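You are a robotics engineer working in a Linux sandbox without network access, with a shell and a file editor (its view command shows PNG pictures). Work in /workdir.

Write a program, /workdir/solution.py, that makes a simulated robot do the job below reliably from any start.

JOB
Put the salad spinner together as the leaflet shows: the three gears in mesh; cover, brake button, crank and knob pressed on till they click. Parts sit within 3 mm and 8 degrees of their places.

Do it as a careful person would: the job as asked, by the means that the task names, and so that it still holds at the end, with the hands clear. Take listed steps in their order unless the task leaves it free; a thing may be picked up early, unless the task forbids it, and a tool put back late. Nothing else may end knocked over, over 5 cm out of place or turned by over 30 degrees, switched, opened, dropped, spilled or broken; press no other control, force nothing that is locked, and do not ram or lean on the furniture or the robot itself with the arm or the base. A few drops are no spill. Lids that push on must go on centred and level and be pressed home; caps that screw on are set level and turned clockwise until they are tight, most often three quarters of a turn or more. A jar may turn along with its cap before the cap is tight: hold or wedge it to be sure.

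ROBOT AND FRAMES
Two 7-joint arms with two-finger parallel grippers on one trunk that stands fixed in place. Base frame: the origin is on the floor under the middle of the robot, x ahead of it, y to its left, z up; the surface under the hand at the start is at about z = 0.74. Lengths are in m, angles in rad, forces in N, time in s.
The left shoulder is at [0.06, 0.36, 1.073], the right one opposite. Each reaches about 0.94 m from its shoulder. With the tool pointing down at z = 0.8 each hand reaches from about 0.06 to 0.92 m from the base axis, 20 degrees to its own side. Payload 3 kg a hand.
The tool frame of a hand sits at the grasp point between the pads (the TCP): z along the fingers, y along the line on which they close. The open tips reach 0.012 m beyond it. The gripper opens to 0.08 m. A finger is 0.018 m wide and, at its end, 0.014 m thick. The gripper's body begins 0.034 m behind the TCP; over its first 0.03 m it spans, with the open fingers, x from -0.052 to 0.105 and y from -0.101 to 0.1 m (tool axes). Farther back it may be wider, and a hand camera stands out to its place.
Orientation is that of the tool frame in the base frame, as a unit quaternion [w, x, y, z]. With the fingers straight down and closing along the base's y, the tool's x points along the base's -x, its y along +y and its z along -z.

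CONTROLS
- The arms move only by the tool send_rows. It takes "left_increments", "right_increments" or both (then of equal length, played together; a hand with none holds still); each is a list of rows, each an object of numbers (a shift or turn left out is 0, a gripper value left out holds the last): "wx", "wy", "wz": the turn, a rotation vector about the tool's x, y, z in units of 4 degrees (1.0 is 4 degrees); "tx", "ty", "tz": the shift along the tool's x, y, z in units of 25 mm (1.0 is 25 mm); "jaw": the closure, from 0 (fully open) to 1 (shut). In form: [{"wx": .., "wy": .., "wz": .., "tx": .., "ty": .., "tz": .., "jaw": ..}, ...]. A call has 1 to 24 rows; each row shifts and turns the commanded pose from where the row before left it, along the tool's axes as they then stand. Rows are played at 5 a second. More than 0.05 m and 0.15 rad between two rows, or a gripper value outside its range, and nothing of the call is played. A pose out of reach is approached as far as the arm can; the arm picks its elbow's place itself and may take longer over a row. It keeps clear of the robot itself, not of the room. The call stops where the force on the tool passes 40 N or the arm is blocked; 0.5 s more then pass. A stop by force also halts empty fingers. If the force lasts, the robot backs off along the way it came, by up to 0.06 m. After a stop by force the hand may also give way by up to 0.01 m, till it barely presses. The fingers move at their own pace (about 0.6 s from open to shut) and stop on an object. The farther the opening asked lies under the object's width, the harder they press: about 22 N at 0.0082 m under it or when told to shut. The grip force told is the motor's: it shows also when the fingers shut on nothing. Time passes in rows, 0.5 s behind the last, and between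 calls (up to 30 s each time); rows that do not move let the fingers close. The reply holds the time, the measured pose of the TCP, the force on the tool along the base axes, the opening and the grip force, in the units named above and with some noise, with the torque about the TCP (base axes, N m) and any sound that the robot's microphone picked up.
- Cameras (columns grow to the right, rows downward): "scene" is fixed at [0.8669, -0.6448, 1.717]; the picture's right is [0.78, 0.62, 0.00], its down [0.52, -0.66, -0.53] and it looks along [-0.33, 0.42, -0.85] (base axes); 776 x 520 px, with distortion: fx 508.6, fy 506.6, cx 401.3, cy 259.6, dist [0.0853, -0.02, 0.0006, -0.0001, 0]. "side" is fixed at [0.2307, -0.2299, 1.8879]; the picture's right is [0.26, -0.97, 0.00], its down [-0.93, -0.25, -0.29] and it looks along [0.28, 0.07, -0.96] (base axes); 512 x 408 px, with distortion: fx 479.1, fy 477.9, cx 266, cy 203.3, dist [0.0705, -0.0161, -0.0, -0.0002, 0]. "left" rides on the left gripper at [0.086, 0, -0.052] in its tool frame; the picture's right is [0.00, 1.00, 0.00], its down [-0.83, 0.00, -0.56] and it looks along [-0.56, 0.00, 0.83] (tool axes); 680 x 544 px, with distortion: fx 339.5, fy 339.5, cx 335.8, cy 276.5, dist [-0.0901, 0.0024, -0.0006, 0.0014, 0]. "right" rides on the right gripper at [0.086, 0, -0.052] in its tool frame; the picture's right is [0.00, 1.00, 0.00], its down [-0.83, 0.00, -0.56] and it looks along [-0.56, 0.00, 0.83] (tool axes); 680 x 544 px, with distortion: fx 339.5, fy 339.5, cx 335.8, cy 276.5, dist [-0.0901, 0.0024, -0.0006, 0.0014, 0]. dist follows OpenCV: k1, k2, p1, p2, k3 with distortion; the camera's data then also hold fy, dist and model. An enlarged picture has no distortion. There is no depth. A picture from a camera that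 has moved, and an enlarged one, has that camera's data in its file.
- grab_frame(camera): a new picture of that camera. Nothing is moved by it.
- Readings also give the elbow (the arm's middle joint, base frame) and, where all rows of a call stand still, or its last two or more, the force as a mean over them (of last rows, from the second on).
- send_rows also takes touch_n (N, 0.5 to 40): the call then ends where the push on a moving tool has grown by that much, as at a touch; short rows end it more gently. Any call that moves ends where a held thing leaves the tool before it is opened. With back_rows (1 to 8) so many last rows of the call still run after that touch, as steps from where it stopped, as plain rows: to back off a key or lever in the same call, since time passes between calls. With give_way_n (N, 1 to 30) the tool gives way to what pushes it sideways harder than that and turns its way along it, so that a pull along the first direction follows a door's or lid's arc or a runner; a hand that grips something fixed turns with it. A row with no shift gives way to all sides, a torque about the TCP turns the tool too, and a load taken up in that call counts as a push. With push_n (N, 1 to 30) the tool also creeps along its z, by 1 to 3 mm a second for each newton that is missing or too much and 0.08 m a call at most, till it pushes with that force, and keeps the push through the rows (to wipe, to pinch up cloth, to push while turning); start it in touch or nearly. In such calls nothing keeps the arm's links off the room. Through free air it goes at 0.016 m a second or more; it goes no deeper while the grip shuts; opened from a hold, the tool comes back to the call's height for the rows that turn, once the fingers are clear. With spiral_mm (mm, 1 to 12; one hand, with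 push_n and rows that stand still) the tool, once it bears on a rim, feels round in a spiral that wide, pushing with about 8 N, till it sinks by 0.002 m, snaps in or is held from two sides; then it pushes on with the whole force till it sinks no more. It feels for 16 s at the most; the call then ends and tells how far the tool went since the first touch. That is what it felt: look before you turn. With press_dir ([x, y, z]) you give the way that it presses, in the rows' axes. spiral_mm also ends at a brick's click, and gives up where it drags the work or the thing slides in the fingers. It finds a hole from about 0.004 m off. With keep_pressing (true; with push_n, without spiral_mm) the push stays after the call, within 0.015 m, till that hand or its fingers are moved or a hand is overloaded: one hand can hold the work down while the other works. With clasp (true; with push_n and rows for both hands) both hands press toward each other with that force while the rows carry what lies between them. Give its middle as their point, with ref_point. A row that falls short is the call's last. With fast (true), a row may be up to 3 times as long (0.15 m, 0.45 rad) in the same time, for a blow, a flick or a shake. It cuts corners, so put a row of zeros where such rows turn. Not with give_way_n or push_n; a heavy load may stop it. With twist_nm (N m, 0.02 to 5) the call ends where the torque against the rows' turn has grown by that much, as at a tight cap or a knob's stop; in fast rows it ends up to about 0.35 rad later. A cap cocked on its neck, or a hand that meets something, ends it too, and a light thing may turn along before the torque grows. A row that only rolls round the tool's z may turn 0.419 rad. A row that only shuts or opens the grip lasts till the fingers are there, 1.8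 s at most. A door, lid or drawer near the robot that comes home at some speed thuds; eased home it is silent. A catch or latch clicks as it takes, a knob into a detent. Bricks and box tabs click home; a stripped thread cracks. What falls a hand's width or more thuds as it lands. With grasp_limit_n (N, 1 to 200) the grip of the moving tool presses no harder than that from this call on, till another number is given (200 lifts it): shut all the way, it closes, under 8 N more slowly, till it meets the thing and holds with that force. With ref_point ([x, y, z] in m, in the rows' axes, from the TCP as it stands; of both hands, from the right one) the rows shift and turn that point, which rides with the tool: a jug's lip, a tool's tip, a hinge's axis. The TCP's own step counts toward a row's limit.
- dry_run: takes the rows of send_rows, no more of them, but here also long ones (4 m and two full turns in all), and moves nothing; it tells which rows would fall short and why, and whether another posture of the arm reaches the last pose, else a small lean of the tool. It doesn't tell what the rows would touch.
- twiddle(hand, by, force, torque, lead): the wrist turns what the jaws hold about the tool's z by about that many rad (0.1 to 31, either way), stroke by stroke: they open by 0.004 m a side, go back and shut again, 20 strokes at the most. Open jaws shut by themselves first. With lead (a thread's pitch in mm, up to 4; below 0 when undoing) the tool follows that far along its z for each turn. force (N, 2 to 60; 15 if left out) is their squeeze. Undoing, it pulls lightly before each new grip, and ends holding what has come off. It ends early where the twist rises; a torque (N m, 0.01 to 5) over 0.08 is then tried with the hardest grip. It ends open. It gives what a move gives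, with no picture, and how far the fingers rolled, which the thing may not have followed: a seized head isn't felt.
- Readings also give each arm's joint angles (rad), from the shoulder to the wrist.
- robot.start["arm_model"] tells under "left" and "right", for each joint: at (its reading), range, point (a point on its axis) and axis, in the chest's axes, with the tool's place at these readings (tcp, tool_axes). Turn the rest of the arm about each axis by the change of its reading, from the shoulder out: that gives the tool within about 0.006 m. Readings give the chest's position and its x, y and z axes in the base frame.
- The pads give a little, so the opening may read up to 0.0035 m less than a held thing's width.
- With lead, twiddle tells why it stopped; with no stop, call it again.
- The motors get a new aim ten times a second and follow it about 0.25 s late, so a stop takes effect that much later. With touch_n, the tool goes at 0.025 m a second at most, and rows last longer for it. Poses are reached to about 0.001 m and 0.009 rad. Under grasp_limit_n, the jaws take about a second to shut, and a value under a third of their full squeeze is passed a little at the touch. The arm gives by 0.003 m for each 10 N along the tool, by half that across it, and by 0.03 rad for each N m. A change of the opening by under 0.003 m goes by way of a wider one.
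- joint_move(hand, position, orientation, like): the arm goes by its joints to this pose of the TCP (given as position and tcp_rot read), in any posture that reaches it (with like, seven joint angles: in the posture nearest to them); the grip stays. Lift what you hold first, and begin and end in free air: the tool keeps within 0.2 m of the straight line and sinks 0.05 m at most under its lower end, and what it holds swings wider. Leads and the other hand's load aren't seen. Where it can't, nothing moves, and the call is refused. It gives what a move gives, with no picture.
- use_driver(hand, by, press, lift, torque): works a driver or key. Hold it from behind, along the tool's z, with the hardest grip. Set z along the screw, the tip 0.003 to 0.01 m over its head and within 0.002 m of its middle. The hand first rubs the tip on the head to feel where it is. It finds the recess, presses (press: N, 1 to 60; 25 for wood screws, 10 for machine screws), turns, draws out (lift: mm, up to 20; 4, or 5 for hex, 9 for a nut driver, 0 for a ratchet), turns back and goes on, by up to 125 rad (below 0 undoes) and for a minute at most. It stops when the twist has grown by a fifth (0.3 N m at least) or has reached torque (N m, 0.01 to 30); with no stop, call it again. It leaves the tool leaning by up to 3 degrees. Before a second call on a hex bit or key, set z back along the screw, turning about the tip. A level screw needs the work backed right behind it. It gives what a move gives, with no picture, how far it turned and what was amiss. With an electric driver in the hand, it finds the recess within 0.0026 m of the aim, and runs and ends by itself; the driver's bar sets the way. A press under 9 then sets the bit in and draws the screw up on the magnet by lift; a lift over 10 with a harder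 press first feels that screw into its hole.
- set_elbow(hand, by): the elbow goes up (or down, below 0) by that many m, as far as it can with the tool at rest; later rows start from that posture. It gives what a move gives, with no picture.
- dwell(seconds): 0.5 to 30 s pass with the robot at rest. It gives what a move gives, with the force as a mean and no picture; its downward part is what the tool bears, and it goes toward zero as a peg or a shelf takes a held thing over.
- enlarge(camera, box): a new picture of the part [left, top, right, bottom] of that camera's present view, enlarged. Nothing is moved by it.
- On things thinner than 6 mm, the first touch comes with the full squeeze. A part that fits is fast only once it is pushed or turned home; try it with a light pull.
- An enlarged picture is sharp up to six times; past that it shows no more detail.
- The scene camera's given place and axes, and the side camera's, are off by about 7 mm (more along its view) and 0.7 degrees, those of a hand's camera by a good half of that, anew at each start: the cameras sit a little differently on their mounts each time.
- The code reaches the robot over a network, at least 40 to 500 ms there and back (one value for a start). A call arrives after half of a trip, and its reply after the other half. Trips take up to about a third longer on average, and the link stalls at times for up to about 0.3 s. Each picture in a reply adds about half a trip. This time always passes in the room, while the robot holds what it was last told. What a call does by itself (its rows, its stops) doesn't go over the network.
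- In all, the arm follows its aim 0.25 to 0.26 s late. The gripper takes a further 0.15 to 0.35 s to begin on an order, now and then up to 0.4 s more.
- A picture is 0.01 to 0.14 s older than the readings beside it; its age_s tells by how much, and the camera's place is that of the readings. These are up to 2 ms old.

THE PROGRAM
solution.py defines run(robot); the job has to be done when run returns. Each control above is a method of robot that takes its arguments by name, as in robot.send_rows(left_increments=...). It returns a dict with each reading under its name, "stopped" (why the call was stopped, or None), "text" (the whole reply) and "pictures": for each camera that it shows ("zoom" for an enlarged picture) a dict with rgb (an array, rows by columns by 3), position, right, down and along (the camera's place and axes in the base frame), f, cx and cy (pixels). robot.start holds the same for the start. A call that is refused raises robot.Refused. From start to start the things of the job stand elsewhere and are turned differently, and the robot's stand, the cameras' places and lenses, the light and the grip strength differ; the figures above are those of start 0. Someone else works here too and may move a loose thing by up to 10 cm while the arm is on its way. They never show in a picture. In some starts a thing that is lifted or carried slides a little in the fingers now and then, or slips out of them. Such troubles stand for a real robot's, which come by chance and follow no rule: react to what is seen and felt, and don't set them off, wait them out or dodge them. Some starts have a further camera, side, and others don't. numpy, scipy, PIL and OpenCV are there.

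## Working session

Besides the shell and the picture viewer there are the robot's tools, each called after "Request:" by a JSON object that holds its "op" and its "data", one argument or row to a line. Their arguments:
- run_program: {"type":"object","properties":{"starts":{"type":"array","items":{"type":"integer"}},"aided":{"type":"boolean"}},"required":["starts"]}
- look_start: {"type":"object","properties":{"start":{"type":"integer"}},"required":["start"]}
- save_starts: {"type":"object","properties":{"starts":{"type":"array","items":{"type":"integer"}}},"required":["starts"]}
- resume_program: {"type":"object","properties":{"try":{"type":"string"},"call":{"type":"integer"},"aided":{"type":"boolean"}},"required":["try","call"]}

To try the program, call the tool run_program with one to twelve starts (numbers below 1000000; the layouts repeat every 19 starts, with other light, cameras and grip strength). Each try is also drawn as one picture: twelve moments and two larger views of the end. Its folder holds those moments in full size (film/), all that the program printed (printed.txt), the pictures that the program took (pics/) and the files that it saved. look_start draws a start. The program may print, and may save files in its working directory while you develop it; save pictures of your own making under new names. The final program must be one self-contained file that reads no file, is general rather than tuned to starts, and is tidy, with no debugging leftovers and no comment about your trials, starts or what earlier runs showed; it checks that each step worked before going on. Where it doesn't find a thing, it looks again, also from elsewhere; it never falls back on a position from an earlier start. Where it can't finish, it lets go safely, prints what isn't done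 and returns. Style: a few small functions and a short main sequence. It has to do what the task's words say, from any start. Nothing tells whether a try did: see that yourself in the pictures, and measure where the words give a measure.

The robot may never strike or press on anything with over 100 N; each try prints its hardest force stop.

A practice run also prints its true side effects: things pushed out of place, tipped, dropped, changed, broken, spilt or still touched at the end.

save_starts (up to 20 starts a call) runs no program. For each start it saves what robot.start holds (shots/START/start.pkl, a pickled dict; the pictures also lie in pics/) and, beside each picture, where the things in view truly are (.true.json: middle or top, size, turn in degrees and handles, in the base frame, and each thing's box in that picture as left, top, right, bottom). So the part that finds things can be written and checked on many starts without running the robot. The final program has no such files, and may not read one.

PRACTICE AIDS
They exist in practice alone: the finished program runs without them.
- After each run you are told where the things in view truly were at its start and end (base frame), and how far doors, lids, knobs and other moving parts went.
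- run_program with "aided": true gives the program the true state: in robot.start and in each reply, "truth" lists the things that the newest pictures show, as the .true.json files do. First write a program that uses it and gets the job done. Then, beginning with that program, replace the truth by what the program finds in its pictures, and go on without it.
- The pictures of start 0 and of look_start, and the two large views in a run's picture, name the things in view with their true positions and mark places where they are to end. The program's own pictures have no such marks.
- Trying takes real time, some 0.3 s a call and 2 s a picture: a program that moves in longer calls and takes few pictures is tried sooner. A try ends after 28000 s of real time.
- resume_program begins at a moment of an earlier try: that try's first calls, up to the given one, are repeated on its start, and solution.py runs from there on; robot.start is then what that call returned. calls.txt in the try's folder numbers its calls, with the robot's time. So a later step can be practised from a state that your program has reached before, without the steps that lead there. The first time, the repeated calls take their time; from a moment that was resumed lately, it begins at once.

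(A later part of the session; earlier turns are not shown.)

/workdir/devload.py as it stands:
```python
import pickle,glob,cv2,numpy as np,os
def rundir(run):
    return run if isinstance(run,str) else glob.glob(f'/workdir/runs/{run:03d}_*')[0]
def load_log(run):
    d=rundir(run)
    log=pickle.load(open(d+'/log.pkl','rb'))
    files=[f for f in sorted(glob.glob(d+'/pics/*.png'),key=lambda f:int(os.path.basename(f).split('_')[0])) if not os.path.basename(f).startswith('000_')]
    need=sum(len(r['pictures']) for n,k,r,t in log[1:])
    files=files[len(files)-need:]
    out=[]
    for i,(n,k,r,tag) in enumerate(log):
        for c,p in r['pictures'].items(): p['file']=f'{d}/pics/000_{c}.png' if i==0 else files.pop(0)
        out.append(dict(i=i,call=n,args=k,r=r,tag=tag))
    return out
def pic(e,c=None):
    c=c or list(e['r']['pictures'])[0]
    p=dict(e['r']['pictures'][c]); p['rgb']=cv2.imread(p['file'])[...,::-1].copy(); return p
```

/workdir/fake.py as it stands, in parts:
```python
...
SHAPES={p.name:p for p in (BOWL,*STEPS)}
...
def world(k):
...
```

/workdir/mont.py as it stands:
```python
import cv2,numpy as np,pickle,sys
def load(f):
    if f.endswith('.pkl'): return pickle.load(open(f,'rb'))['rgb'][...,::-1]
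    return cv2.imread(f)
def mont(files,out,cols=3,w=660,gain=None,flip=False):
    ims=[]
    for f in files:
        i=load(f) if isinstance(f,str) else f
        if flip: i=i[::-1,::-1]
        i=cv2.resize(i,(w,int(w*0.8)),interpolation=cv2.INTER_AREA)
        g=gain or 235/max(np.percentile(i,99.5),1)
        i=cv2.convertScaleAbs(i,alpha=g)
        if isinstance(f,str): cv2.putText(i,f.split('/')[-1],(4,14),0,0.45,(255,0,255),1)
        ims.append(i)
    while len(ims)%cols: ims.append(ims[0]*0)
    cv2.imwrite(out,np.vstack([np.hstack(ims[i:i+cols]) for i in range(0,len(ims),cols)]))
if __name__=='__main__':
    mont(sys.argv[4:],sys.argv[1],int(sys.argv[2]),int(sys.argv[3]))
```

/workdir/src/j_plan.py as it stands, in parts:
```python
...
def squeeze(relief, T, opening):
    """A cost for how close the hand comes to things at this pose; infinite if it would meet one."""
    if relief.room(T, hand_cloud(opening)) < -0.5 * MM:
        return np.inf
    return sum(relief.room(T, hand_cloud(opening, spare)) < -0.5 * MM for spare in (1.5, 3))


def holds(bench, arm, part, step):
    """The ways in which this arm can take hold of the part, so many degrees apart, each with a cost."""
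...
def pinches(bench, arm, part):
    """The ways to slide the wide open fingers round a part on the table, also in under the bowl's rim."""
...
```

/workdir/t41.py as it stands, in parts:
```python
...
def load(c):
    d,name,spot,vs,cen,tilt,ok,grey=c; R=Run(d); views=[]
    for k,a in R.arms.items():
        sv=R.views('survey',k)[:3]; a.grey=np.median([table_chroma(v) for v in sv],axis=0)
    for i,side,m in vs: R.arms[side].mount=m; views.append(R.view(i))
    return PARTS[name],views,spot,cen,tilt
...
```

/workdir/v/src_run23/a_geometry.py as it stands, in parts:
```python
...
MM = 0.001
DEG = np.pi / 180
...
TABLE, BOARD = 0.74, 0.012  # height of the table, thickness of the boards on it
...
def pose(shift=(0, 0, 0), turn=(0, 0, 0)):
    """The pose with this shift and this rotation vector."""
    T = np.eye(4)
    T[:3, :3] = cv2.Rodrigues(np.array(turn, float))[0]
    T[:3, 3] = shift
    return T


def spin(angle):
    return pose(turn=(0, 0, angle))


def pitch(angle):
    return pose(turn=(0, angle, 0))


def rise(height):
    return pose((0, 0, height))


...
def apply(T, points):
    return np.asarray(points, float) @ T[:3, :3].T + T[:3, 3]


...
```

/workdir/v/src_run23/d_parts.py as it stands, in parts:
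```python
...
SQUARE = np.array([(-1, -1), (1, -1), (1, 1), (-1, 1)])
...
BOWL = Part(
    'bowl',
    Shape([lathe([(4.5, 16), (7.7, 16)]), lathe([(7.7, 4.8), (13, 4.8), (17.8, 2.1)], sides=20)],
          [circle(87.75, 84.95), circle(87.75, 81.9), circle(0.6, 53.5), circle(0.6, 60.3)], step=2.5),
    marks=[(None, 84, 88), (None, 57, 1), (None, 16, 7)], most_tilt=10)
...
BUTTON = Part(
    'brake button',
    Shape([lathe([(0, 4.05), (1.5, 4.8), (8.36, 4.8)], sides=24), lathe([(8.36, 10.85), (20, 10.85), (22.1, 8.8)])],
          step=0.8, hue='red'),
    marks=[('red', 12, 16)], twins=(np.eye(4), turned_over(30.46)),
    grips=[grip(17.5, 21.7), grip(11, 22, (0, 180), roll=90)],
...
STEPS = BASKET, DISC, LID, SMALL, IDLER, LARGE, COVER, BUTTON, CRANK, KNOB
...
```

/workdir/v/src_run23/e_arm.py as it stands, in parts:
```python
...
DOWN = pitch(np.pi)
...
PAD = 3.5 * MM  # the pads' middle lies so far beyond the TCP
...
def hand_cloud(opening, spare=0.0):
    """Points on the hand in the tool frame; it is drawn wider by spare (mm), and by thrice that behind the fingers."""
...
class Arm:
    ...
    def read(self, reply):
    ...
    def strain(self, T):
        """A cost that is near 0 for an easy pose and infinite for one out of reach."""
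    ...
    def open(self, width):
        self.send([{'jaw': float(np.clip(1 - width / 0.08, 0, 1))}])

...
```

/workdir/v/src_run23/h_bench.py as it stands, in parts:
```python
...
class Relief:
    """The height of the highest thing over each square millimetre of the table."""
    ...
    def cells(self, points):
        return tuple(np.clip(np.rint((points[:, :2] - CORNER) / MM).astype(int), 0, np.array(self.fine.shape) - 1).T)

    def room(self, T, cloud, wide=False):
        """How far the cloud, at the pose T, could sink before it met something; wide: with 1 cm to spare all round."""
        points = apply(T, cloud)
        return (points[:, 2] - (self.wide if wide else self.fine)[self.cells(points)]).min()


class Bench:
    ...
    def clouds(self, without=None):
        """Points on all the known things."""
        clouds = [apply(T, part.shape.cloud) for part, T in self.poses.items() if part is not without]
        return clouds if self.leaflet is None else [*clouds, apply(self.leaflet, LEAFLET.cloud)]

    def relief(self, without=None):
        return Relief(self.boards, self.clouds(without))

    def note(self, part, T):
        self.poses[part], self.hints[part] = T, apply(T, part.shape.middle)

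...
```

```bash
cd /workdir && cp -r src v/src_run24 && for d in runs/024_*; do echo $d; grep -E "VERDICT|TUCK|tuck failed|DRAW OUT|!!|stopped in" $d/trace.txt | cut -c1-170 | awk '!s[substr($0,12)]++' | head -24; done 2>&1 | head -170
```

```text
runs/024_start228
  324 #167     push touch off [ 0.   0.1 -0.2] F [-0.3, -0.4, -0.4] open 0.0125 stopped in row 17 (left hand): the force on the to
  375 #194     push touch off [ 0.  -0.6  1.1] F [-0.1, -0.6, -0.6] open 0.0215 stopped in row 7 (right hand): the force on the to
  429 #227     push touch off [ 0.4 -0.   0.4] F [-0.4, 0.7, 0.5] open 0.0241 stopped in row 15 (left hand): the force on the to
  444 #239  TUCK idler gear left side 143 d 95
  474 #254     stopped in tuck : stopped in row 17 (left hand): the force on the tool changed by as much as was asked; the commanded pose now l
  555 #290    DRAW OUT [-18.5  15.   11.8]
  565 #293     stopped in set_down idler gear : stopped in row 19 (right hand): the force on the tool changed by as much as was asked; the commanded pose now 
  626 #328     push touch off [0.4 0.1 8.8] F [-1.1, 0.7, -0.4] open 0.0286 stopped in row 8 (left hand): the force on the too
  640 #339  TUCK large gear left side 130 d 94
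  736 #386    DRAW OUT [-12.6  15.8  12.3]
  751 #395     push touch off [-0.2 -0.   0.6] F [-0.1, -0.1, 0.6] open 0.0124 stopped in row 16 (right hand): the force on the t
  818 #441     push touch off [ 0.7 -1.1  1.4] F [0.1, -1.2, 0.2] open 0.0248 stopped in row 3 (right hand): the force on the to
  873 #477     push touch off [-0.2  0.5  0.6] F [0.6, 0.1, -0.7] open 0.0209 stopped in row 14 (right hand): the force on the t
  931 #512     push touch off [-0.  -0.3  0.6] F [-0.1, -0.3, -0.5] open 0.0208 stopped in row 15 (right hand): the force on the t
  980 #542     push touch off [-0.1  0.5  0.2] F [0.9, 0.2, 1.1] open 0.0235 stopped in row 21 (right hand): the force on the t
 1003 #554  VERDICT bas 0.0/0 dis 0.3/0 lid 1.2/0 sma 1.4/0 idl 0.3/0 lar 1.2/3 cov 0.5/0 bra 0.8/0 cra 1.4/3 kno 1.5/3 hex 1 sq -1 sounds ['', 'snapsnapsnapsnap']
runs/024_start229
  305 #137     push touch off [-0.   0.   3.2] F [-0.1, -1.0, -0.8] open 0.0212 stopped in row 13 (left hand): the force on the to
  361 #168     push touch off [ 0.3 -0.5  5. ] F [-1.0, 0.3, 0.4] open 0.0124 stopped in row 11 (left hand): the force on the to
  377 #174     push touch off [ 0.8  0.4 -0.2] F [-0.1, 0.6, 0.0] open 0.0124 stopped in row 16 (left hand): the force on the to
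  445 #208     push touch off [-0.   0.5  0. ] F [-1.2, -0.2, 0.5] open 0.0215 stopped in row 7 (right hand): the force on the to
  471 #220  TUCK small gear left side 227 d 81
  510 #236     stopped in tuck : stopped in row 13 (left hand): the force on the tool changed by as much as was asked; the commanded pose now l
  681 #292    DRAW OUT [ -9.6 -10.7  12.3]
  691 #295     stopped in set_down small gear : stopped in row 18 (left hand): the force on the tool changed by as much as was asked; the commanded pose now l
  832 #353     push touch off [ 0.4 -0.1  0.9] F [-0.9, 0.6, 0.5] open 0.0239 stopped in row 14 (right hand): the force on the t
  860 #365  TUCK idler gear left side 193 d 86
 1000 #421    DRAW OUT [-19.8  -5.   11.4]
 1010 #424     stopped in set_down idler gear : stopped in row 18 (left hand): the force on the tool changed by as much as was asked; the commanded pose now l
 1081 #459     push touch off [-1.3 -0.4 -0.4] F [-0.6, 1.4, 0.5] open 0.0294 stopped in row 16 (right hand): the force on the t
 1097 #470  TUCK large gear right side 204 d 99
 1137 #486     stopped in tuck : stopped in row 20 (right hand): the force on the tool changed by as much as was asked; the commanded pose now 
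 1306 #546    DRAW OUT [-17.2  -7.9  11.7]
 1317 #551     push touch off [ 0.  -0.2  8.1] F [-0.2, 0.3, -0.8] open 0.0122 stopped in row 9 (left hand): the force on the too
 1407 #600     push touch off [0.4 1.2 0.2] F [-1.0, 0.4, -1.0] open 0.0248 stopped in row 4 (right hand): the force on the to
 1423 #611  TUCK brake button right side 146 d 90
 1562 #666    DRAW OUT [-14.6   9.8  13.2]
 1573 #669     stopped in set_down brake button : stopped in row 19 (right hand): the force on the tool changed by as much as was asked; the commanded pose now 
 1645 #706     push touch off [ 0.8 -0.5  0.5] F [0.2, -0.2, 0.2] open 0.0206 stopped in row 14 (left hand): the force on the to
 1710 #741     push touch off [0.9 0.6 0.7] F [0.3, -0.3, -0.2] open 0.0212 stopped in row 16 (left hand): the force on the to
 1728 #752  TUCK knob left side 164 d 92
runs/024_start230
  293 #131     push touch off [0.7 0.4 1.6] F [-0.2, 0.3, 0.4] open 0.021 stopped in row 15 (left hand): the force on the to
  353 #162     push touch off [ 0.2 -0.6  0. ] F [-0.1, -0.1, -0.6] open 0.0123 stopped in row 15 (left hand): the force on the to
  423 #195     push touch off [-0.1 -0.4  4.3] F [-2.5, 1.9, -1.0] open 0.0216 stopped in row 4 (right hand): the force on the to
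  480 #222     stopped in pick small gear : stopped in row 5 (right hand): the force on the tool changed by as much as was asked; the commanded pose now l
  492 #226     stopped in set_down small gear : stopped in row 20 (right hand): the force on the tool changed by as much as was asked; the commanded pose now 
  536 #247  !! transfer small gear it is no longer where it was seen
  643 #297     push touch off [-0.6 -0.2  0.2] F [-0.5, -0.8, 0.0] open 0.024 stopped in row 16 (left hand): the force on the to
  660 #308  TUCK idler gear left side 149 d 87
  811 #363    DRAW OUT [-19.9  11.3  11.7]
  823 #367     stopped in set_down idler gear : stopped in row 19 (right hand): the force on the tool changed by as much as was asked; the commanded pose now 
  900 #404     push touch off [ 0.4 -0.4 -0.1] F [0.1, 0.6, 0.2] open 0.0287 stopped in row 16 (right hand): the force on the t
  970 #436     push touch off [-0.6 -0.   0. ] F [0.1, 0.2, 0.5] open 0.0125 stopped in row 17 (left hand): the force on the to
 1065 #483     push touch off [ 0.  -0.4  1.5] F [0.7, 0.4, 1.1] open 0.0251 stopped in row 3 (right hand): the force on the to
 1136 #518     push touch off [-0.1 -0.3  0.2] F [-0.2, 0.6, 0.0] open 0.0208 stopped in row 14 (right hand): the force on the t
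 1161 #531  TUCK crank left side 169 d 110
 1294 #586     stopped in pick crank : stopped in row 5 (left hand): the force on the tool changed by as much as was asked; the commanded pose now li
 1298 #588    DRAW OUT [-7.4  1.6 12. ]
 1318 #597     push touch off [0.1 0.1 0.6] F [1.3, 1.2, -0.4] open 0.0207 stopped in row 16 (left hand): the force on the to
 1387 #629     push touch off [1.  0.5 0.9] F [0.6, 0.6, 1.0] open 0.0234 stopped in row 21 (right hand): the force on the t
 1414 #641  VERDICT bas 1.0/0 dis 1.1/0 lid 0.7/0 sma 0.0/0 idl 0.6/0 lar 1.2/3 cov 1.0/0 bra 0.1/0 cra 1.5/3 kno 1.6/3 hex 2 sq 1 sounds ['snap', 'snapsnapsnap']
runs/024_start231
  548 #217     push touch off [-0.2 -0.3  5.1] F [0.0, -0.1, 0.8] open 0.0121 stopped in row 11 (left hand): the force on the to
  564 #223     push touch off [ 0.1  0.4 -0. ] F [-1.1, -1.2, 0.8] open 0.0121 stopped in row 17 (left hand): the force on the to
  606 #246     stopped in pick lid : stopped in row 5 (right hand): the force on the tool changed by as much as was asked; the commanded pose now l
  610 #248     stopped in insert lid : stopped in row 9 (right hand): the held thing left the tool; the commanded pose is now the measured one
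  614 #250  !! transfer lid it slipped out of the fingers
  707 #299     push touch off [ 0.1 -0.8 -0.2] F [-0.3, -0.6, -1.3] open 0.0216 stopped in row 8 (right hand): the force on the to
  730 #311  TUCK small gear left side 216 d 85
  771 #327     stopped in tuck : stopped in row 20 (left hand): the force on the tool changed by as much as was asked; the commanded pose now l
  860 #367    DRAW OUT [-20.2 -14.   11.2]
  870 #370     stopped in set_down small gear : stopped in row 18 (left hand): the force on the tool changed by as much as was asked; the commanded pose now l
  938 #408     push touch off [ 0.9  0.1 -0.4] F [-0.6, -0.2, 0.9] open 0.0236 stopped in row 17 (right hand): the force on the t
  962 #421  TUCK idler gear left side 267 d 81
  999 #438     stopped in tuck : stopped in row 13 (left hand): the force on the tool changed by as much as was asked; the commanded pose now l
 1085 #476    DRAW OUT [ -1.  -26.2  12.9]
 1097 #479     stopped in set_down idler gear : stopped in row 18 (left hand): the force on the tool changed by as much as was asked; the commanded pose now l
 1152 #508     stopped in pick idler gear : stopped in row 5 (right hand): the force on the tool changed by as much as was asked; the commanded pose now l
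 1164 #515     push touch off [1.2 0.4 8.7] F [0.4, -0.2, -0.5] open 0.0287 stopped in row 8 (right hand): the force on the to
 1226 #550     push touch off [-0.2 -0.5  0.4] F [0.1, 0.4, -0.3] open 0.0122 stopped in row 15 (right hand): the force on the t
 1271 #579  !! transfer cover it is no longer where it was seen
 1350 #618     push touch off [-1.1  0.5  0.2] F [1.4, -0.8, 1.3] open 0.0246 stopped in row 4 (right hand): the force on the to
 1414 #654     push touch off [1.4 0.1 0.5] F [0.0, 0.7, 0.0] open 0.021 stopped in row 14 (right hand): the force on the t
 1470 #688     push touch off [0.1 0.9 1. ] F [0.2, 0.3, 0.0] open 0.0209 stopped in row 15 (right hand): the force on the t
 1512 #713     stopped in pick knob : stopped in row 8 (right hand): the force on the tool changed by as much as was asked; the commanded pose now l
 1514 #714  !! transfer knob a finger met something
runs/024_start232
  271 #136     push touch off [-0.2 -0.3 -0.7] F [0.4, 0.3, -0.1] open 0.021 stopped in row 17 (left hand): the force on the to
  319 #167     push touch off [ 0.8 -0.3  5.4] F [-1.3, 0.1, 0.0] open 0.0124 stopped in row 12 (left hand): the force on the to
  336 #176     push touch off [ 0.2 -0.1  4.4] F [-0.9, 0.1, 0.9] open 0.0124 stopped in row 14 (left hand): the force on the to
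  354 #185     push touch off [0.5 0.1 5.1] F [0.0, -0.2, 0.3] open 0.0124 stopped in row 12 (left hand): the force on the to
  416 #219     push touch off [0.  0.5 0.4] F [0.9, -0.3, -0.2] open 0.0215 stopped in row 6 (right hand): the force on the to
  430 #230  TUCK small gear right side 112 d 86
  464 #243     stopped in tuck : stopped in row 17 (right hand): the force on the tool changed by as much as was asked; the commanded pose now 
  533 #277    DRAW OUT [-7.3 18.9 13. ]
  543 #280     stopped in set_down small gear : stopped in row 19 (right hand): the force on the tool changed by as much as was asked; the commanded pose now 
  600 #317     push touch off [-0.3 -0.2  0.4] F [0.3, 0.1, 0.6] open 0.0238 stopped in row 16 (right hand): the force on the t
  651 #346     push touch off [-0.4 -0.1  0.5] F [-0.5, 0.0, -0.5] open 0.0284 stopped in row 16 (right hand): the force on the t
  708 #378     push touch off [-0.7  0.3  1. ] F [0.0, 0.5, 0.8] open 0.0121 stopped in row 17 (left hand): the force on the to
  786 #426     push touch off [-0.2  0.   0.5] F [0.6, 0.6, 1.3] open 0.0249 stopped in row 5 (right hand): the force on the to
  845 #457     push touch off [-0.  -0.2  0.6] F [0.9, 0.6, -0.4] open 0.0209 stopped in row 13 (right hand): the force on the t
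  894 #489     push touch off [-0.4 -0.2  1.5] F [0.9, -0.3, -0.4] open 0.0203 stopped in row 15 (right hand): the force on the t
  945 #518     push touch off [ 0.1  0.4 -0.1] F [0.6, -0.2, 2.1] open 0.0233 stopped in row 22 (right hand): the force on the t
  968 #530  VERDICT bas 1.0/0 dis 0.3/0 lid 0.7/0 sma 1.0/0 idl 0.7/0 lar 0.7/3 cov 0.6/0 bra 0.9/0 cra 1.7/3 kno 1.4/3 hex 7 sq 1 sounds ['', 'snapsnapsnapsnap']
runs/024_start233
  444 #193     stopped in insert basket : stopped in row 9 (left hand): the held thing left the tool; the commanded pose is now the measured one
  448 #195  !! transfer basket it slipped out of the fingers
  650 #286     push touch off [ 0.9 -0.1  5.4] F [0.5, 1.0, 0.1] open 0.0124 stopped in row 12 (left hand): the force on the to
  669 #295     push touch off [ 0.1 -0.   0.2] F [-0.4, 0.3, -0.2] open 0.0124 stopped in row 17 (left hand): the force on the to
  734 #329     push touch off [-1.1  0.6  0.2] F [0.2, 0.0, 0.0] open 0.0211 stopped in row 7 (right hand): the force on the to
  758 #341  TUCK small gear left side 187 d 79
  796 #357     stopped in tuck : stopped in row 12 (left hand): the force on the tool changed by as much as was asked; the commanded pose now l
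  880 #397    DRAW OUT [-16.4  -1.8  13.1]
  890 #400     stopped in set_down small gear : stopped in row 18 (right hand): the force on the tool changed by as much as was asked; the commanded pose now 
  952 #437     push touch off [ 0.   0.6 -0. ] F [-0.2, -0.2, 0.8] open 0.0239 stopped in row 16 (right hand): the force on the t
  973 #450  TUCK idler gear left side 175 d 96
 1095 #502    DRAW OUT [-14.3   3.   12.1]
 1105 #505     stopped in set_down idler gear : stopped in row 18 (right hand): the force on the tool changed by as much as was asked; the commanded pose now 
 1150 #531     stopped in pick idler gear : stopped in row 5 (right hand): the force on the tool changed by as much as was asked; the commanded pose now l
 1168 #541     push touch off [-0.2  0.9  0.2] F [0.0, -1.1, -0.3] open 0.0285 stopped in row 16 (right hand): the force on the t
 1190 #554  TUCK large gear left side 141 d 94
 1227 #572     stopped in tuck : stopped in row 6 (left hand): the force on the tool changed by as much as was asked; the commanded pose now li
 1302 #609    DRAW OUT [-12.1   9.9  12. ]
 1320 #618     push touch off [0.3 0.8 0.3] F [-1.6, 0.3, 0.8] open 0.0125 stopped in row 17 (right hand): the force on the t
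 1402 #667     push touch off [0.1 0.8 0.8] F [0.6, -1.0, -0.6] open 0.0248 stopped in row 3 (right hand): the force on the to
 1447 #693     stopped in insert brake button : stopped in row 19 (right hand): the held thing left the tool; the commanded pose is now the measured one
 1451 #695  !! transfer brake button it slipped out of the fingers
 1500 #722  !! transfer brake button there is no way to take hold of it
 1780 #876  VERDICT bas 1.0/0 dis 1.1/0 lid 0.7/0 sma 1.0/0 idl 0.7/0 lar 0.7/0 cov 0.8/0 bra 183.8/180 cra 389.0/0 kno 154.4/0 hex 1 sq -1 sounds ['', 'snapthud']
runs/024_start240
  405 #146     push touch off [-0.3 -0.6 -0.4] F [-0.8, -1.3, 0.5] open 0.0213 stopped in row 17 (left hand): the force on the to
  462 #177     push touch off [-0.9 -0.6  0.2] F [1.5, 0.3, -0.3] open 0.0126 stopped in row 15 (left hand): the force on the to
  528 #208     push touch off [0.1 0.5 0.7] F [-0.8, 0.1, 0.6] open 0.0212 stopped in row 7 (right hand): the force on the to
  627 #251  TUCK idler gear right side 139 d 90
  766 #309    DRAW OUT [-14.9  13.2  12.1]
  776 #312     stopped in set_down idler gear : stopped in row 19 (right hand): the force on the tool changed by as much as was asked; the commanded pose now 
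  850 #346     push touch off [-0.1 -0.3  0. ] F [-0.2, 0.2, 0.1] open 0.0286 stopped in row 17 (left hand): the force on the to
  866 #357  TUCK large gear left side 242 d 97
  892 #367    DRAW OUT [-5.5 -0.8 12.5]
  991 #409    DRAW OUT [ -9.3 -18.2  11.9]
 1010 #418     push touch off [ 0.1 -1.  -0.3] F [0.4, 0.6, 0.1] open 0.0118 stopped in row 17 (left hand): the force on the to
 1064 #447  !! transfer cover it is no longer where it was seen
 1121 #475     stopped in pick cover : stopped in row 4 (right hand): the force on the tool changed by as much as was asked; the commanded pose now l
 1146 #487     push touch off [-0.6  0.2  1.8] F [0.3, -0.6, 0.9] open 0.0246 stopped in row 4 (right hand): the force on the to
 1181 #501     push touch off [-0.5 -0.3  1. ] F [0.0, 0.4, 1.2] open 0.0247 stopped in row 3 (right hand): the force on the to
 1215 #518  !! transfer brake button it is no longer where it was seen
 1292 #556     push touch off [-0.3 -0.1  0.3] F [-0.3, 0.2, -0.4] open 0.0205 stopped in row 14 (right hand): the force on the t
 1358 #590     push touch off [-0.1  0.1  0.6] F [0.5, 0.1, -0.3] open 0.0207 stopped in row 16 (right hand): the force on the t
 1390 #606  !! transfer knob it is no longer where it was seen
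 1455 #637     push touch off [ 0.2 -0.1  0.9] F [-0.6, -0.4, 0.7] open 0.0231 stopped in row 21 (right hand): the force on the t
 1483 #649  VERDICT bas 0.0/0 dis 0.3/0 lid 1.2/0 sma 1.4/0 idl 0.3/0 lar 1.1/3 cov 0.5/0 bra 0.2/0 cra 1.4/3 kno 1.4/3 hex 0 sq -1 sounds ['', 'snapsnapsnapsnap']
runs/024_start241
  290 #148     push touch off [-0.3 -1.1 -0.3] F [0.3, 0.2, -0.8] open 0.0212 stopped in row 16 (left hand): the force on the to
  337 #179     push touch off [0.3 0.7 0.3] F [-0.1, -0.7, 0.6] open 0.0125 stopped in row 17 (left hand): the force on the to
  399 #216     push touch off [0.9 0.2 0.7] F [-0.1, -1.5, -0.5] open 0.0213 stopped in row 7 (right hand): the force on the to
  418 #228  TUCK small gear left side 165 d 81
  455 #246     stopped in tuck : stopped in row 12 (left hand): the force on the tool changed by as much as was asked; the commanded pose now l
  536 #285    DRAW OUT [-13.2   4.4  13. ]
  548 #289     stopped in set_down small gear : stopped in row 20 (right hand): the force on the tool changed by as much as was asked; the commanded pose now 
  590 #317     stopped in pick small gear : stopped in row 5 (right hand): the force on the tool changed by as much as was asked; the commanded pose now l
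  607 #327     push touch off [-0.4  0.4  0.8] F [-0.1, -0.2, 0.8] open 0.0236 stopped in row 16 (right hand): the force on the t
  798 #447     push touch off [-1.1  1.2 16. ] F [-0.1, -0.5, 1.5] open 0.0244 stopped in row 15 (right hand): the force on the t
  820 #459     push touch off [1.6 0.1 1. ] F [-1.6, -0.9, -0.3] open 0.0247 stopped in row 4 (right hand): the force on the to
  865 #490     push touch off [ 0.6 -0.7  0.1] F [-0.3, 0.1, 0.0] open 0.0204 stopped in row 14 (right hand): the force on the t
  889 #503  TUCK crank left side 212 d 97
  902 #509  tuck failed it is no longer where it was seen
  959 #541     stopped in pick crank : stopped in row 5 (right hand): the force on the tool changed by as much as was asked; the commanded pose now l
  962 #543    DRAW OUT [-7.7 -0.7 11.2]
```

```bash
cd /workdir && grep -n "brake button" runs/024_start233/trace.txt | head -3; awk '$1>=1440 && $1<=1540' runs/024_start233/trace.txt | cut -c1-200 | head -40; for d in runs/024_*; do grep -h VERDICT $d/trace.txt | cut -c1-150; done
```

```text
21:  364 #149  search brake button r [ 740.  -442.1  740.8] yaw -2.0 tilt 2.0 q 0.61 0s | err [-0.8 -0.8  0.8] true tilt 0 yaw 6
174: 1416 #677  ===== brake button
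176: 1430 #684    fit brake button 1 moved [ 0.7  0.4 -0.1] yaw 0.8 tilt 0.6 q 0.84 | err [-0.3 -0.6  0.7] true tilt 0 yaw 6
 1442 #692  picked brake button opening 20.6 off [0.2 0.  0.6]
 1447 #693     HEARD thud
 1447 #693     stopped in insert brake button : stopped in row 19 (right hand): the held thing left the tool; the commanded pose is now the measured one
 1451 #695  !! transfer brake button it slipped out of the fingers
 1459 #702    fit lid 2 moved [ 0.8  0.3 -0.6] yaw -0.2 tilt 0.3 q 0.70 | err [ 0.3  0.2 -0.9] true tilt 0 yaw -61
 1489 #716  survey done
 1500 #722  search brake button r [ 665.  -196.3  761.8] yaw -33.9 tilt 178.9 q 0.65 0s | err [-0.1  0.5 -0.2] true tilt 180 yaw 18
 1500 #722  !! transfer brake button there is no way to take hold of it
 1514 #728    fit lid 2 moved [-0.2  0.4  0.8] yaw 0.3 tilt 0.3 q 0.70 | err [ 0.1  0.7 -0.1] true tilt 0 yaw -61
 1523 #735  search brake button r [ 664.9 -196.3  762.3] yaw -101.4 tilt 179.2 q 0.74 0s | err [-0.2  0.6  0.2] true tilt 180 yaw 18
 1523 #735  !! transfer brake button there is no way to take hold of it
 1537 #741    fit lid 2 moved [ 0.1 -0.4  0.3] yaw -0.0 tilt 0.1 q 0.73 | err [0.3 0.3 0.2] true tilt 0 yaw -61
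 1003 #554  VERDICT bas 0.0/0 dis 0.3/0 lid 1.2/0 sma 1.4/0 idl 0.3/0 lar 1.2/3 cov 0.5/0 bra 0.8/0 cra 1.4/3 kno 1.5/3 hex 1 sq -1 sounds ['', 'snaps
 2041 #874  VERDICT bas 1.0/0 dis 1.1/0 lid 0.7/0 sma 0.0/0 idl 0.8/0 lar 1.4/3 cov 0.3/0 bra 0.7/0 cra 1.9/3 kno 1.3/3 hex 3 sq 3 sounds ['snapsnapsn
 1414 #641  VERDICT bas 1.0/0 dis 1.1/0 lid 0.7/0 sma 0.0/0 idl 0.6/0 lar 1.2/3 cov 1.0/0 bra 0.1/0 cra 1.5/3 kno 1.6/3 hex 2 sq 1 sounds ['snap', 'sn
 1602 #761  VERDICT bas 0.0/0 dis 1.1/0 lid 1.2/0 sma 0.0/1 idl 0.3/0 lar 1.0/3 cov 0.3/0 bra 0.5/0 cra 1.3/3 kno 1.6/3 hex 0 sq 0 sounds ['', 'snapsn
  968 #530  VERDICT bas 1.0/0 dis 0.3/0 lid 0.7/0 sma 1.0/0 idl 0.7/0 lar 0.7/3 cov 0.6/0 bra 0.9/0 cra 1.7/3 kno 1.4/3 hex 7 sq 1 sounds ['', 'snapsn
 1780 #876  VERDICT bas 1.0/0 dis 1.1/0 lid 0.7/0 sma 1.0/0 idl 0.7/0 lar 0.7/0 cov 0.8/0 bra 183.8/180 cra 389.0/0 kno 154.4/0 hex 1 sq -1 sounds [''
 1483 #649  VERDICT bas 0.0/0 dis 0.3/0 lid 1.2/0 sma 1.4/0 idl 0.3/0 lar 1.1/3 cov 0.5/0 bra 0.2/0 cra 1.4/3 kno 1.4/3 hex 0 sq -1 sounds ['', 'snaps
 1215 #674  VERDICT bas 1.0/0 dis 0.3/0 lid 1.6/0 sma 1.0/0 idl 0.2/0 lar 1.1/3 cov 0.5/0 bra 0.9/0 cra 1.4/3 kno 1.8/3 hex 1 sq 0 sounds ['snap', 'sn
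 1247 #642  VERDICT bas 0.0/0 dis 1.1/0 lid 1.2/0 sma 0.0/0 idl 0.6/0 lar 1.1/3 cov 0.7/0 bra 0.5/0 cra 1.3/3 kno 1.2/3 hex -2 sq 0 sounds ['', 'snaps
 1490 #810  VERDICT bas 0.0/0 dis 0.3/0 lid 1.2/0 sma 1.0/0 idl 0.6/0 lar 0.6/3 cov 0.8/0 bra 0.3/0 cra 1.7/3 kno 1.4/3 hex -1 sq 0 sounds ['', 'snaps
 1362 #705  VERDICT bas 1.0/0 dis 1.1/0 lid 1.6/0 sma 1.0/1 idl 0.6/0 lar 0.9/3 cov 0.4/0 bra 1.2/0 cra 1.7/3 kno 1.4/3 hex 0 sq 0 sounds ['snapsnap',
 1653 #785  VERDICT bas 1.0/0 dis 1.1/0 lid 0.7/0 sma 0.0/0 idl 0.9/0 lar 1.2/4 cov 0.9/0 bra 0.4/0 cra 1.7/4 kno 1.4/4 hex 0 sq -2 sounds ['snapsnap'
```

View /workdir/runs/024_start233/film.png

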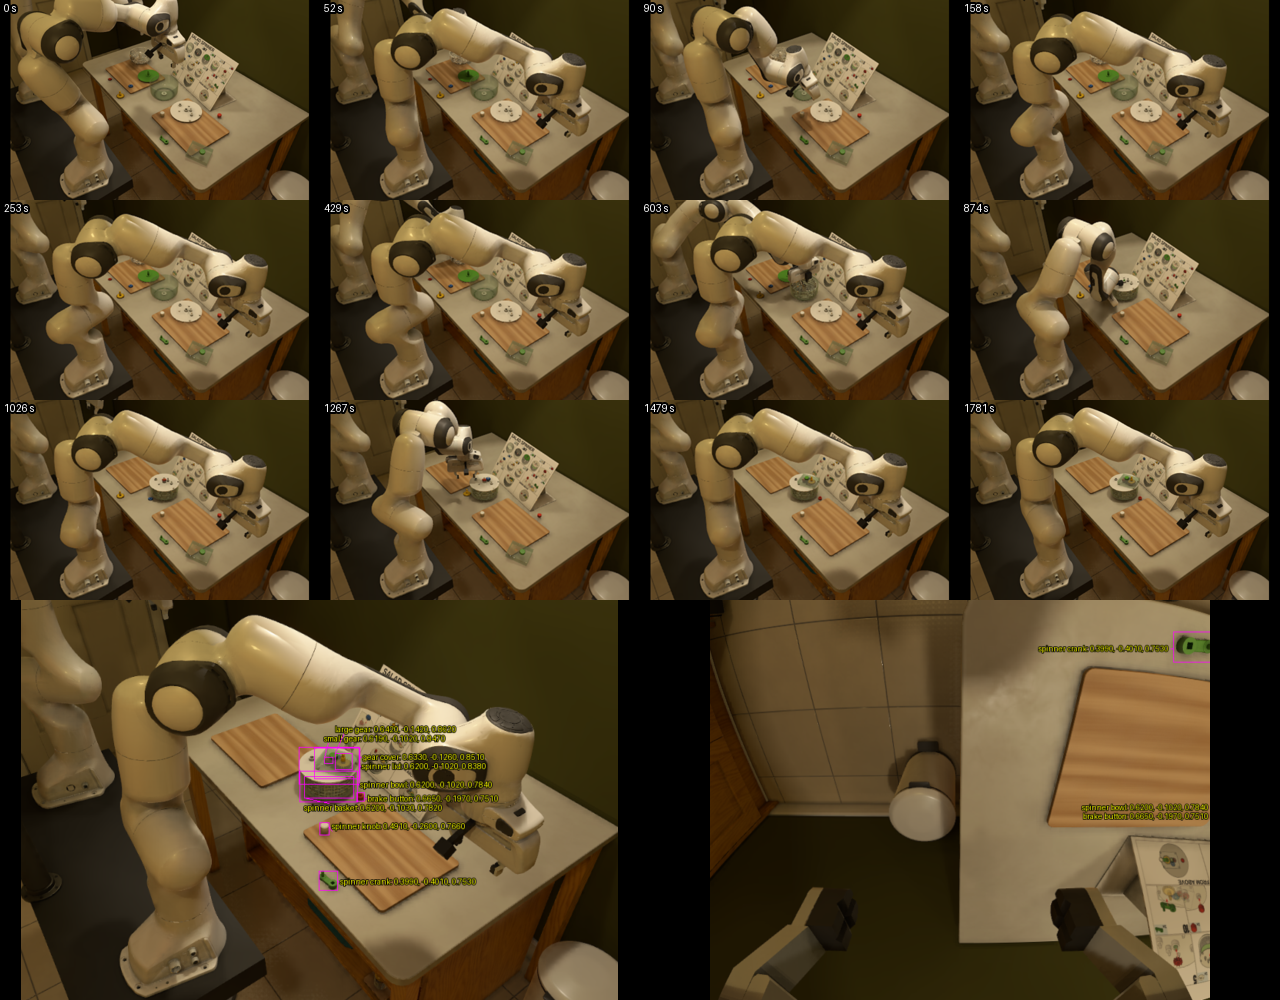

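```bash
cd /workdir && cat t51.py; cat t54.py; cat dev.py | head -40; grep chart runs/024_start233/trace.txt
```

```text
import sys; a=sys.argv[1:]; sys.argv=sys.argv[:1]
exec(open('fake.py').read().split("if __name__")[0])
rng=np.random.default_rng(int(a[0])); rows=[]
REST={SMALL:(0,180,90),IDLER:(0,180,90),LARGE:(0,48+90),BUTTON:(0,180,98),CRANK:(0,90,164),KNOB:(0,90,180)}
for it in range(int(a[1])):
    k=rng.integers(19); p=list(REST)[it%6]; rb,b=world(k)
    if b.leaflet is None: b.leaflet=pose((b.hints[BOWL][0]+.19,b.hints[BOWL][1],TABLE))
    for q in STEPS[:STEPS.index(p)]:
        T=seat_of(b,q,0)
        if q is LID: T=pose(T[:3,3],(0,0,rng.uniform(-120,-60)*DEG))
        b.note(q,T); b.stack.append(q)
    tilt=rng.choice(REST[p]); side=rng.uniform(60,300); d=rng.uniform(0,.05)
    T=spin(rng.uniform(0,6.3))@pose(turn=(tilt*DEG,0,0) if p is not CRANK or tilt==90 else (0,tilt*DEG,0))@pose(-p.shape.middle)
    c=apply(T,p.shape.cloud); h=c[:,2]-c[:,2].min(); u=spin(side*DEG)[:3,0]; r=.06
    while (np.linalg.norm((c+r*u)[:,:2],axis=1)<.0603+np.minimum(h*.55,.012+h*.15)).any(): r+=.001
    r+=d; T=pose((*(b.hints[BOWL]+r*u)[:2],TABLE-c[:,2].min()))@T
    del b.poses[p]; rel=b.relief(without=None)
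    fl=Relief(b.boards,[apply(P,q.shape.cloud) for q,P in b.poses.items() if q not in b.stack]); H=fl.fine[fl.cells(apply(T,p.shape.cloud))]
    if H.max()-H.min()>.001: continue
    T=rise(H.max()-TABLE)@T; b.note(p,T)
    t=time.time()
    try: arm,hd,g,turn=plan(b,p); res='pinch' if hd.rough else 'hold'; x='lean %.0f'%(tilt_of(T@hd.tool@DOWN)/DEG)
    except Setback:
        res='NONE'; b.note(p,T); x=str([(len(list(holds(b,arm,p,5))),sum(c<np.inf for c,_ in pinches(b,arm,p))) for arm in b.arms])+' spots %d'%len(list(free_spots(b,p,rel)))+' near %.0f'%(1000*min(np.linalg.norm((b.hints[q]-b.hints[p])[:2]) for q in b.poses if q is not p and q not in b.stack) if p is not KNOB else 0)
    rows.append((p.name,tilt,side,r,res)); print(k,p.name,tilt,'side %.0f d %.0f'%(side,r*1000),res,x,'%.0fs'%(time.time()-t),flush=True)
import sys,re,collections
C=collections.defaultdict(collections.Counter)
for l in sys.stdin:
    m=re.search(r'\d+ (\D+) \d+ side (\d+) d (\d+) (\w+)',l); C['gear' if 'gear' in m[1] else 'late',min(110,int(m[3])//10*10)][m[4]]+=1
for k in sorted(C): print(k,dict(C[k]))
import sys,pickle,os,glob,time
for f in sorted(glob.glob('/workdir/src/[a-y]_*.py'),key=lambda f:'abdcgefhijklmnopqrstuvwxyz'.index(os.path.basename(f)[0])): exec(compile(open(f).read(),f,'exec'))
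from devload import *
from mont import mont
np.set_printoptions(precision=2,suppress=True,linewidth=200)
NAMES={'lid':'spinner lid','disc':'drive disc','bowl':'spinner bowl','basket':'spinner basket','small gear':'small gear','idler gear':'idler gear','large gear':'large gear','cover':'gear cover','button':'brake button','knob':'spinner knob','crank':'spinner crank','leaflet':'spinner leaflet'}
def S(T): return f'{T[:3,3]*1000} yaw {yaw_of(T)/DEG:.1f} tilt {tilt_of(T)/DEG:.2f}'
class FakeRobot:
    def __init__(s,start): s.start=start
class Run:
    def __init__(s,d):
        s.dir=d; s.A=load_log(d); st=dict(s.A[0]['r']); st['pictures']={c:pic(s.A[0],c) for c in ('left','right')}
        s.arms={k:Arm(FakeRobot(st),k) for k in ('left','right')}
        s.truth={}
        for k,a in s.arms.items():
            vs=s.views('survey',k); a.grey=table_chroma(vs[0]) if vs else np.float32([.11,-.25])
        for e in s.A:
            for t in e['r'].get('truth',[]): s.truth.setdefault(t['name'],t)
    def view(s,i):
        e=s.A[i]; side=e['args']['camera']; j=i
        while side+'_position' not in s.A[j]['r']: j-=1
        a=s.arms[side]; a.read(s.A[j]['r']); v=View(pic(e),a); v.i=i; return v
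    def views(s,tag,side=None): return [s.view(e['i']) for e in s.A if e['tag']==tag and e['call']=='enlarge' and side in(None,e['args']['camera'])]
    def pose(s,n):
        t=s.truth[NAMES[n]]; T=pose((*t['centre'][:2],t['foot_top_z'][0]),(0,0,t['yaw']*DEG))
        return T@pose((-.017,0,0)) if n=='crank' else T
def runs(n): return sorted(glob.glob(f'/workdir/runs/{n:03d}_*'))
def overlay(view,items,r=7):
    im=view.rgb[...,::-1].copy(); im=cv2.convertScaleAbs(im,alpha=235/np.percentile(im,99.5))
    for sh,T in items:
        for u in model_edges(sh,T,view)[1]: cv2.circle(im,tuple(np.rint(u*8).astype(int)),r,(255,0,255),-1,cv2.LINE_AA,3)
    return im
   26 #14   chart 2 [ 747.1 -175.   740. ] yaw -6.0 tilt 0.0
   92 #48   chart 2 [ 749.7 -169.8  740. ] yaw -6.0 tilt 0.0
```

```bash
cd /workdir && cat > t57.py <<'EOF'
import sys; sys.argv=sys.argv[:1]
exec(open('fake.py').read().split("if __name__")[0])
F=pickle.load(open('runs/024_start233/fits.pkl','rb'))
f=[f for f in F if f[0]=='search' and f[1]=='brake button'][1]
rb,b=world(233%19); print([x.mean(0) for x in b.boards])
b.poses={}; b.hints={}
for n,P in f[6].items(): b.note(SHAPES[n],P)
b.note(BUTTON,f[4][0]); b.stack=[BOWL,*STEPS[:7]]; b.leaflet=pose((.7497,-.1698,.74),(0,0,-6*DEG))
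b.boards=[apply(pose((x,y,0),(0,0,-90*DEG)),np.c_[SQUARE*(.168,.131),[0]*4])[:,:2] for x,y in((.584,.181),(.573,-.389))]
if __name__=='__main__':
  for arm in b.arms:
    print(arm.side,len(list(holds(b,arm,BUTTON,5))),[round(c,1) for c,_ in pinches(b,arm,BUTTON)][:20])
  rel=b.relief(); im=np.clip((rel.fine-TABLE)/.15*255,0,255).astype(np.uint8); i,j=rel.cells(b.hints[BUTTON][None]); i,j=i[0],j[0]
  cv2.imwrite('pics/x.png',cv2.resize(cv2.applyColorMap(im[i-200:i+200,j-250:j+250][::-1,::-1],cv2.COLORMAP_JET),None,fx=1.5,fy=1.5))
  hand=hand_cloud(.08); low=Relief(b.boards,[c[c[:,2]<TABLE+.04] for c in b.clouds()]); arm=b.arms[1]
  for a in range(0,360,15):
    s=''
    for lean in range(-48,49,6):
        T=pose(b.hints[BUTTON])@spin(a*DEG)@pitch(lean*DEG)@rise(PAD)@DOWN; lift=max(0,MM-low.room(T,hand)); T=rise(lift)@T
        s+='L' if lift>.011 else 'S' if arm.strain(T)==np.inf else 'c' if rel.room(T,hand[hand[:,2]<-.015])<=0 else 'O'
    print(a,s)
EOF
python3 t57.py
```

```text
[array([0.58, 0.18]), array([ 0.57, -0.39])]
left 0 []
right 0 []
0 LLLLLLLLLLLLLLLLL
15 LLLLLLLLLLLLLLLLL
30 LLLLLLLLLLLLLLLLL
45 LLLLLLLLLLLLLLLLL
60 LLLLLLLLLLLLLLLLL
75 LLLcccccccccccccL
90 LLLcccccccccccccL
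105 LLLcccccccccccccL
120 LLLLLLLLcLLLLLLLL
135 LLLLLLLLcLLLLLLLL
150 LLLLLLLLcLLLLLLLL
165 LLLLLLLLLLLLLLLLL
180 LLLLLLLLLLLLLLLLL
195 LLLLLLLLLLLLLLLLL
210 LLLLLLLLLLLLLLLLL
225 LLLLLLLLLLLLLLLLL
240 LLLLLLLLLLLLLLLLL
255 LLLLSSSSSSSSSSSSS
270 LLLLSSSSSSSSScccL
285 LLLLLcccccccccccL
300 LLLLLLLLcLLLLLLLL
315 LLLLLLLLcLLLLLLLL
330 LLLLLLLLcLLLLLLLL
345 LLLLLLLLLLLLLLLLL
```

View /workdir/pics/x.png

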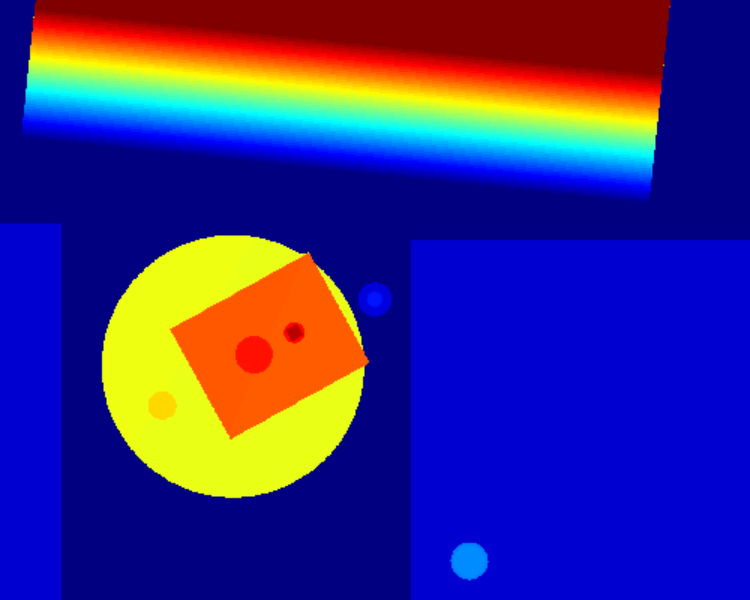

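```bash
cd /workdir && cat > t58.py <<'EOF'
exec(open('t57.py').read().split("if __name__=='__main__':\n  for arm")[0])
rel=b.relief(); low=Relief(b.boards,[c[c[:,2]<TABLE+.04] for c in b.clouds(without=BUTTON)]); arm=b.arms[1]
print([(p.name,round(p.shape.radius*1000)) for p in STEPS])
for op in (.04,.03):
  hand=hand_cloud(op); print(op)
  for a in range(80,150,10):
    s=''
    for lean in range(-48,49,3):
        T=pose(b.hints[BUTTON])@spin(a*DEG)@pitch(lean*DEG)@rise(PAD)@DOWN; lift=max(0,MM-low.room(T,hand)); T=rise(lift)@T
        s+='L' if lift>.011 else 'S' if arm.strain(T)==np.inf else 'c' if rel.room(T,hand[hand[:,2]<-.015])<=0 else 'O' if squeeze(rel,T@rise(-.03),op)<np.inf else 'o'
    print(a,s)
  for a in range(260,330,10):
    s=''
    for lean in range(-48,49,3):
        T=pose(b.hints[BUTTON])@spin(a*DEG)@pitch(lean*DEG)@rise(PAD)@DOWN; lift=max(0,MM-low.room(T,hand)); T=rise(lift)@T
        s+='L' if lift>.011 else 'S' if arm.strain(T)==np.inf else 'c' if rel.room(T,hand[hand[:,2]<-.015])<=0 else 'O' if squeeze(rel,T@rise(-.03),op)<np.inf else 'o'
    print(a,s)
EOF
python3 t58.py
```

```text
[array([0.58, 0.18]), array([ 0.57, -0.39])]
[('basket', 80), ('disc', 71), ('lid', 88), ('small gear', 13), ('idler gear', 15), ('large gear', 30), ('cover', 69), ('brake button', 14), ('crank', 31), ('knob', 17)]
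0.04
80 LLLLLLcccccccccccccccccccccccccLL
90 LLLLLLccccccccccccccccccccccccccL
100 LLLLLLccccccccccccccccccccccccccc
110 LLLLLLccccccccccccccccccccccccccc
120 LLLLLccccccccLLLccccccccccccccccc
130 LLLLLLLLLLLLLLLLccccccccccccccLLL
140 LLLLLLLLLLLLLLLLccLLLLLLLLLLLLLLL
260 LLLLLLLSSSSSSSSSSSSSSSSSSSSSSSSSS
270 LLLLLLLSSSSSSSSSSSSSSSSSSccccccLL
280 LLLLLLLLcccccccccccccccccccccccLL
290 LLLLLLLLLLcccccccccccccccccccccLL
300 LLLLLLLLLLcccccccLLLcccccccccccLL
310 LLLLLLLLLLcccccccLLLLLLLLLLLLLLLL
320 LLLLLLLLLLLLLLLccLLLLLLLLLLLLLLLL
0.03
80 LLLLLLcccccccccccccccccccccccccLL
90 LLLLLLccccccccccccccccccccccccccL
100 LLLLLLccccccccccccccccccccccccccc
110 LLLLLLccccccccccccccccccccccccccc
120 LLLLLcccccccccccccccccccccccccccc
130 LLLLLLLLLLcLLLLLccccccccccccccccc
140 LLLLLLLLLLLLLLLLccccccccccLccLLLL
260 LLLLLLLSSSSSSSSSSSSSSSSSSSSSSSSSS
270 LLLLLLLSSSSSSSSSSSSSSSSSSccccccLL
280 LLLLLLLLcccccccccccccccccccccccLL
290 LLLLLLLLLLcccccccccccccccccccccLL
300 LLLLLLLLLLcccccccccccccccccccccLL
310 LLLLLLLLLLcccccccLLLLLcLLcccccccL
320 LLLLLLLccccccccccLLLLLLLLLLLLLLLL
```

```bash
cd /workdir && cat > t58.py <<'EOF'
exec(open('t57.py').read().split("if __name__=='__main__':\n  for arm")[0])
rel=b.relief(); low=Relief(b.boards,[c[c[:,2]<TABLE+.04] for c in b.clouds(without=BUTTON)]); arm=b.arms[1]
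op=.08
for off in (-.022,.022):
  hand=hand_cloud(op); print(off)
  for a in [*range(70,140,10),*range(260,320,10)]:
    s=''
    for lean in range(-48,49,3):
        T=pose(b.hints[BUTTON])@spin(a*DEG)@pitch(lean*DEG)@pose((0,off,PAD))@DOWN; lift=max(0,MM-low.room(T,hand)); T=rise(lift)@T
        s+='L' if lift>.011 else 'S' if arm.strain(T)==np.inf else 'c' if rel.room(T,hand[hand[:,2]<-.015])<=0 else 'O' if squeeze(rel,T@rise(-.03),op)<np.inf else 'o'
    print(a,s)
EOF
python3 t58.py
```

```text
[array([0.58, 0.18]), array([ 0.57, -0.39])]
-0.022
70 LLLLLLccccccccccccccccccccccccLLL
80 LLLLLLccccccccccccccccccccccccccL
90 LLLLLLcccccccccccccccccccccccLLLL
100 LLLLLLcccccccccccccccccccccccccLL
110 LLLLLcccccccccccccccccccccccccccc
120 LLLLLLLLLcccccccccccccccccccccccc
130 LLLLLLLLLLLLLLLLccccccccccccccccL
260 LLLLLLSSSSSSSSSSSSSSSSSSSSSSSSSSS
270 LLLLLLSSSSSSSSSSSSSSSSSSSSSSSSSSS
280 LLLLLLLLLLccccccccccccccccccccccO
290 LLLLLLLLLLLLLLcccLLLLLLLLLLLLLLLL
300 LLLLLLLLLLLLLLLLcLLLLLLLLLLLLLLLL
310 LLLLLLLLLLLLLLLLcLLLLLLLLLLLLLLLL
0.022
70 LLLLLLLLLLLLLLLLLLLLLLLLLLLLLLLLL
80 LLLLLLccccccccccccccccccccccccccc
90 LLLLLLccccccccccccccccccccccccLcc
100 LLLLLLcccccccccccccccccccccccccLL
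110 LLLLLLLLLLLLLLLLcccLLLLLLLLLLLLLL
120 LLLLLLLLLLLLLLLLcLLLLLLLLLLLLLLLL
130 LLLLLLLLLLLLLLLLcLLLLLLLLLLLLLLLL
260 LLLLSSSSSSSSSSSSSSSSSSSSSSSSSSSSS
270 LLLLLLccccccccccccccccccccccccccc
280 LLLLLLLcccccccccccccccccccccccLLL
290 LLLLLLcccccccccccccccccccccccLLLL
300 LLLLLLLLLLcccccccccccccccccccccLL
310 LLLLLLLLcccccccccLLLLLLLLLLLLLLLL
```

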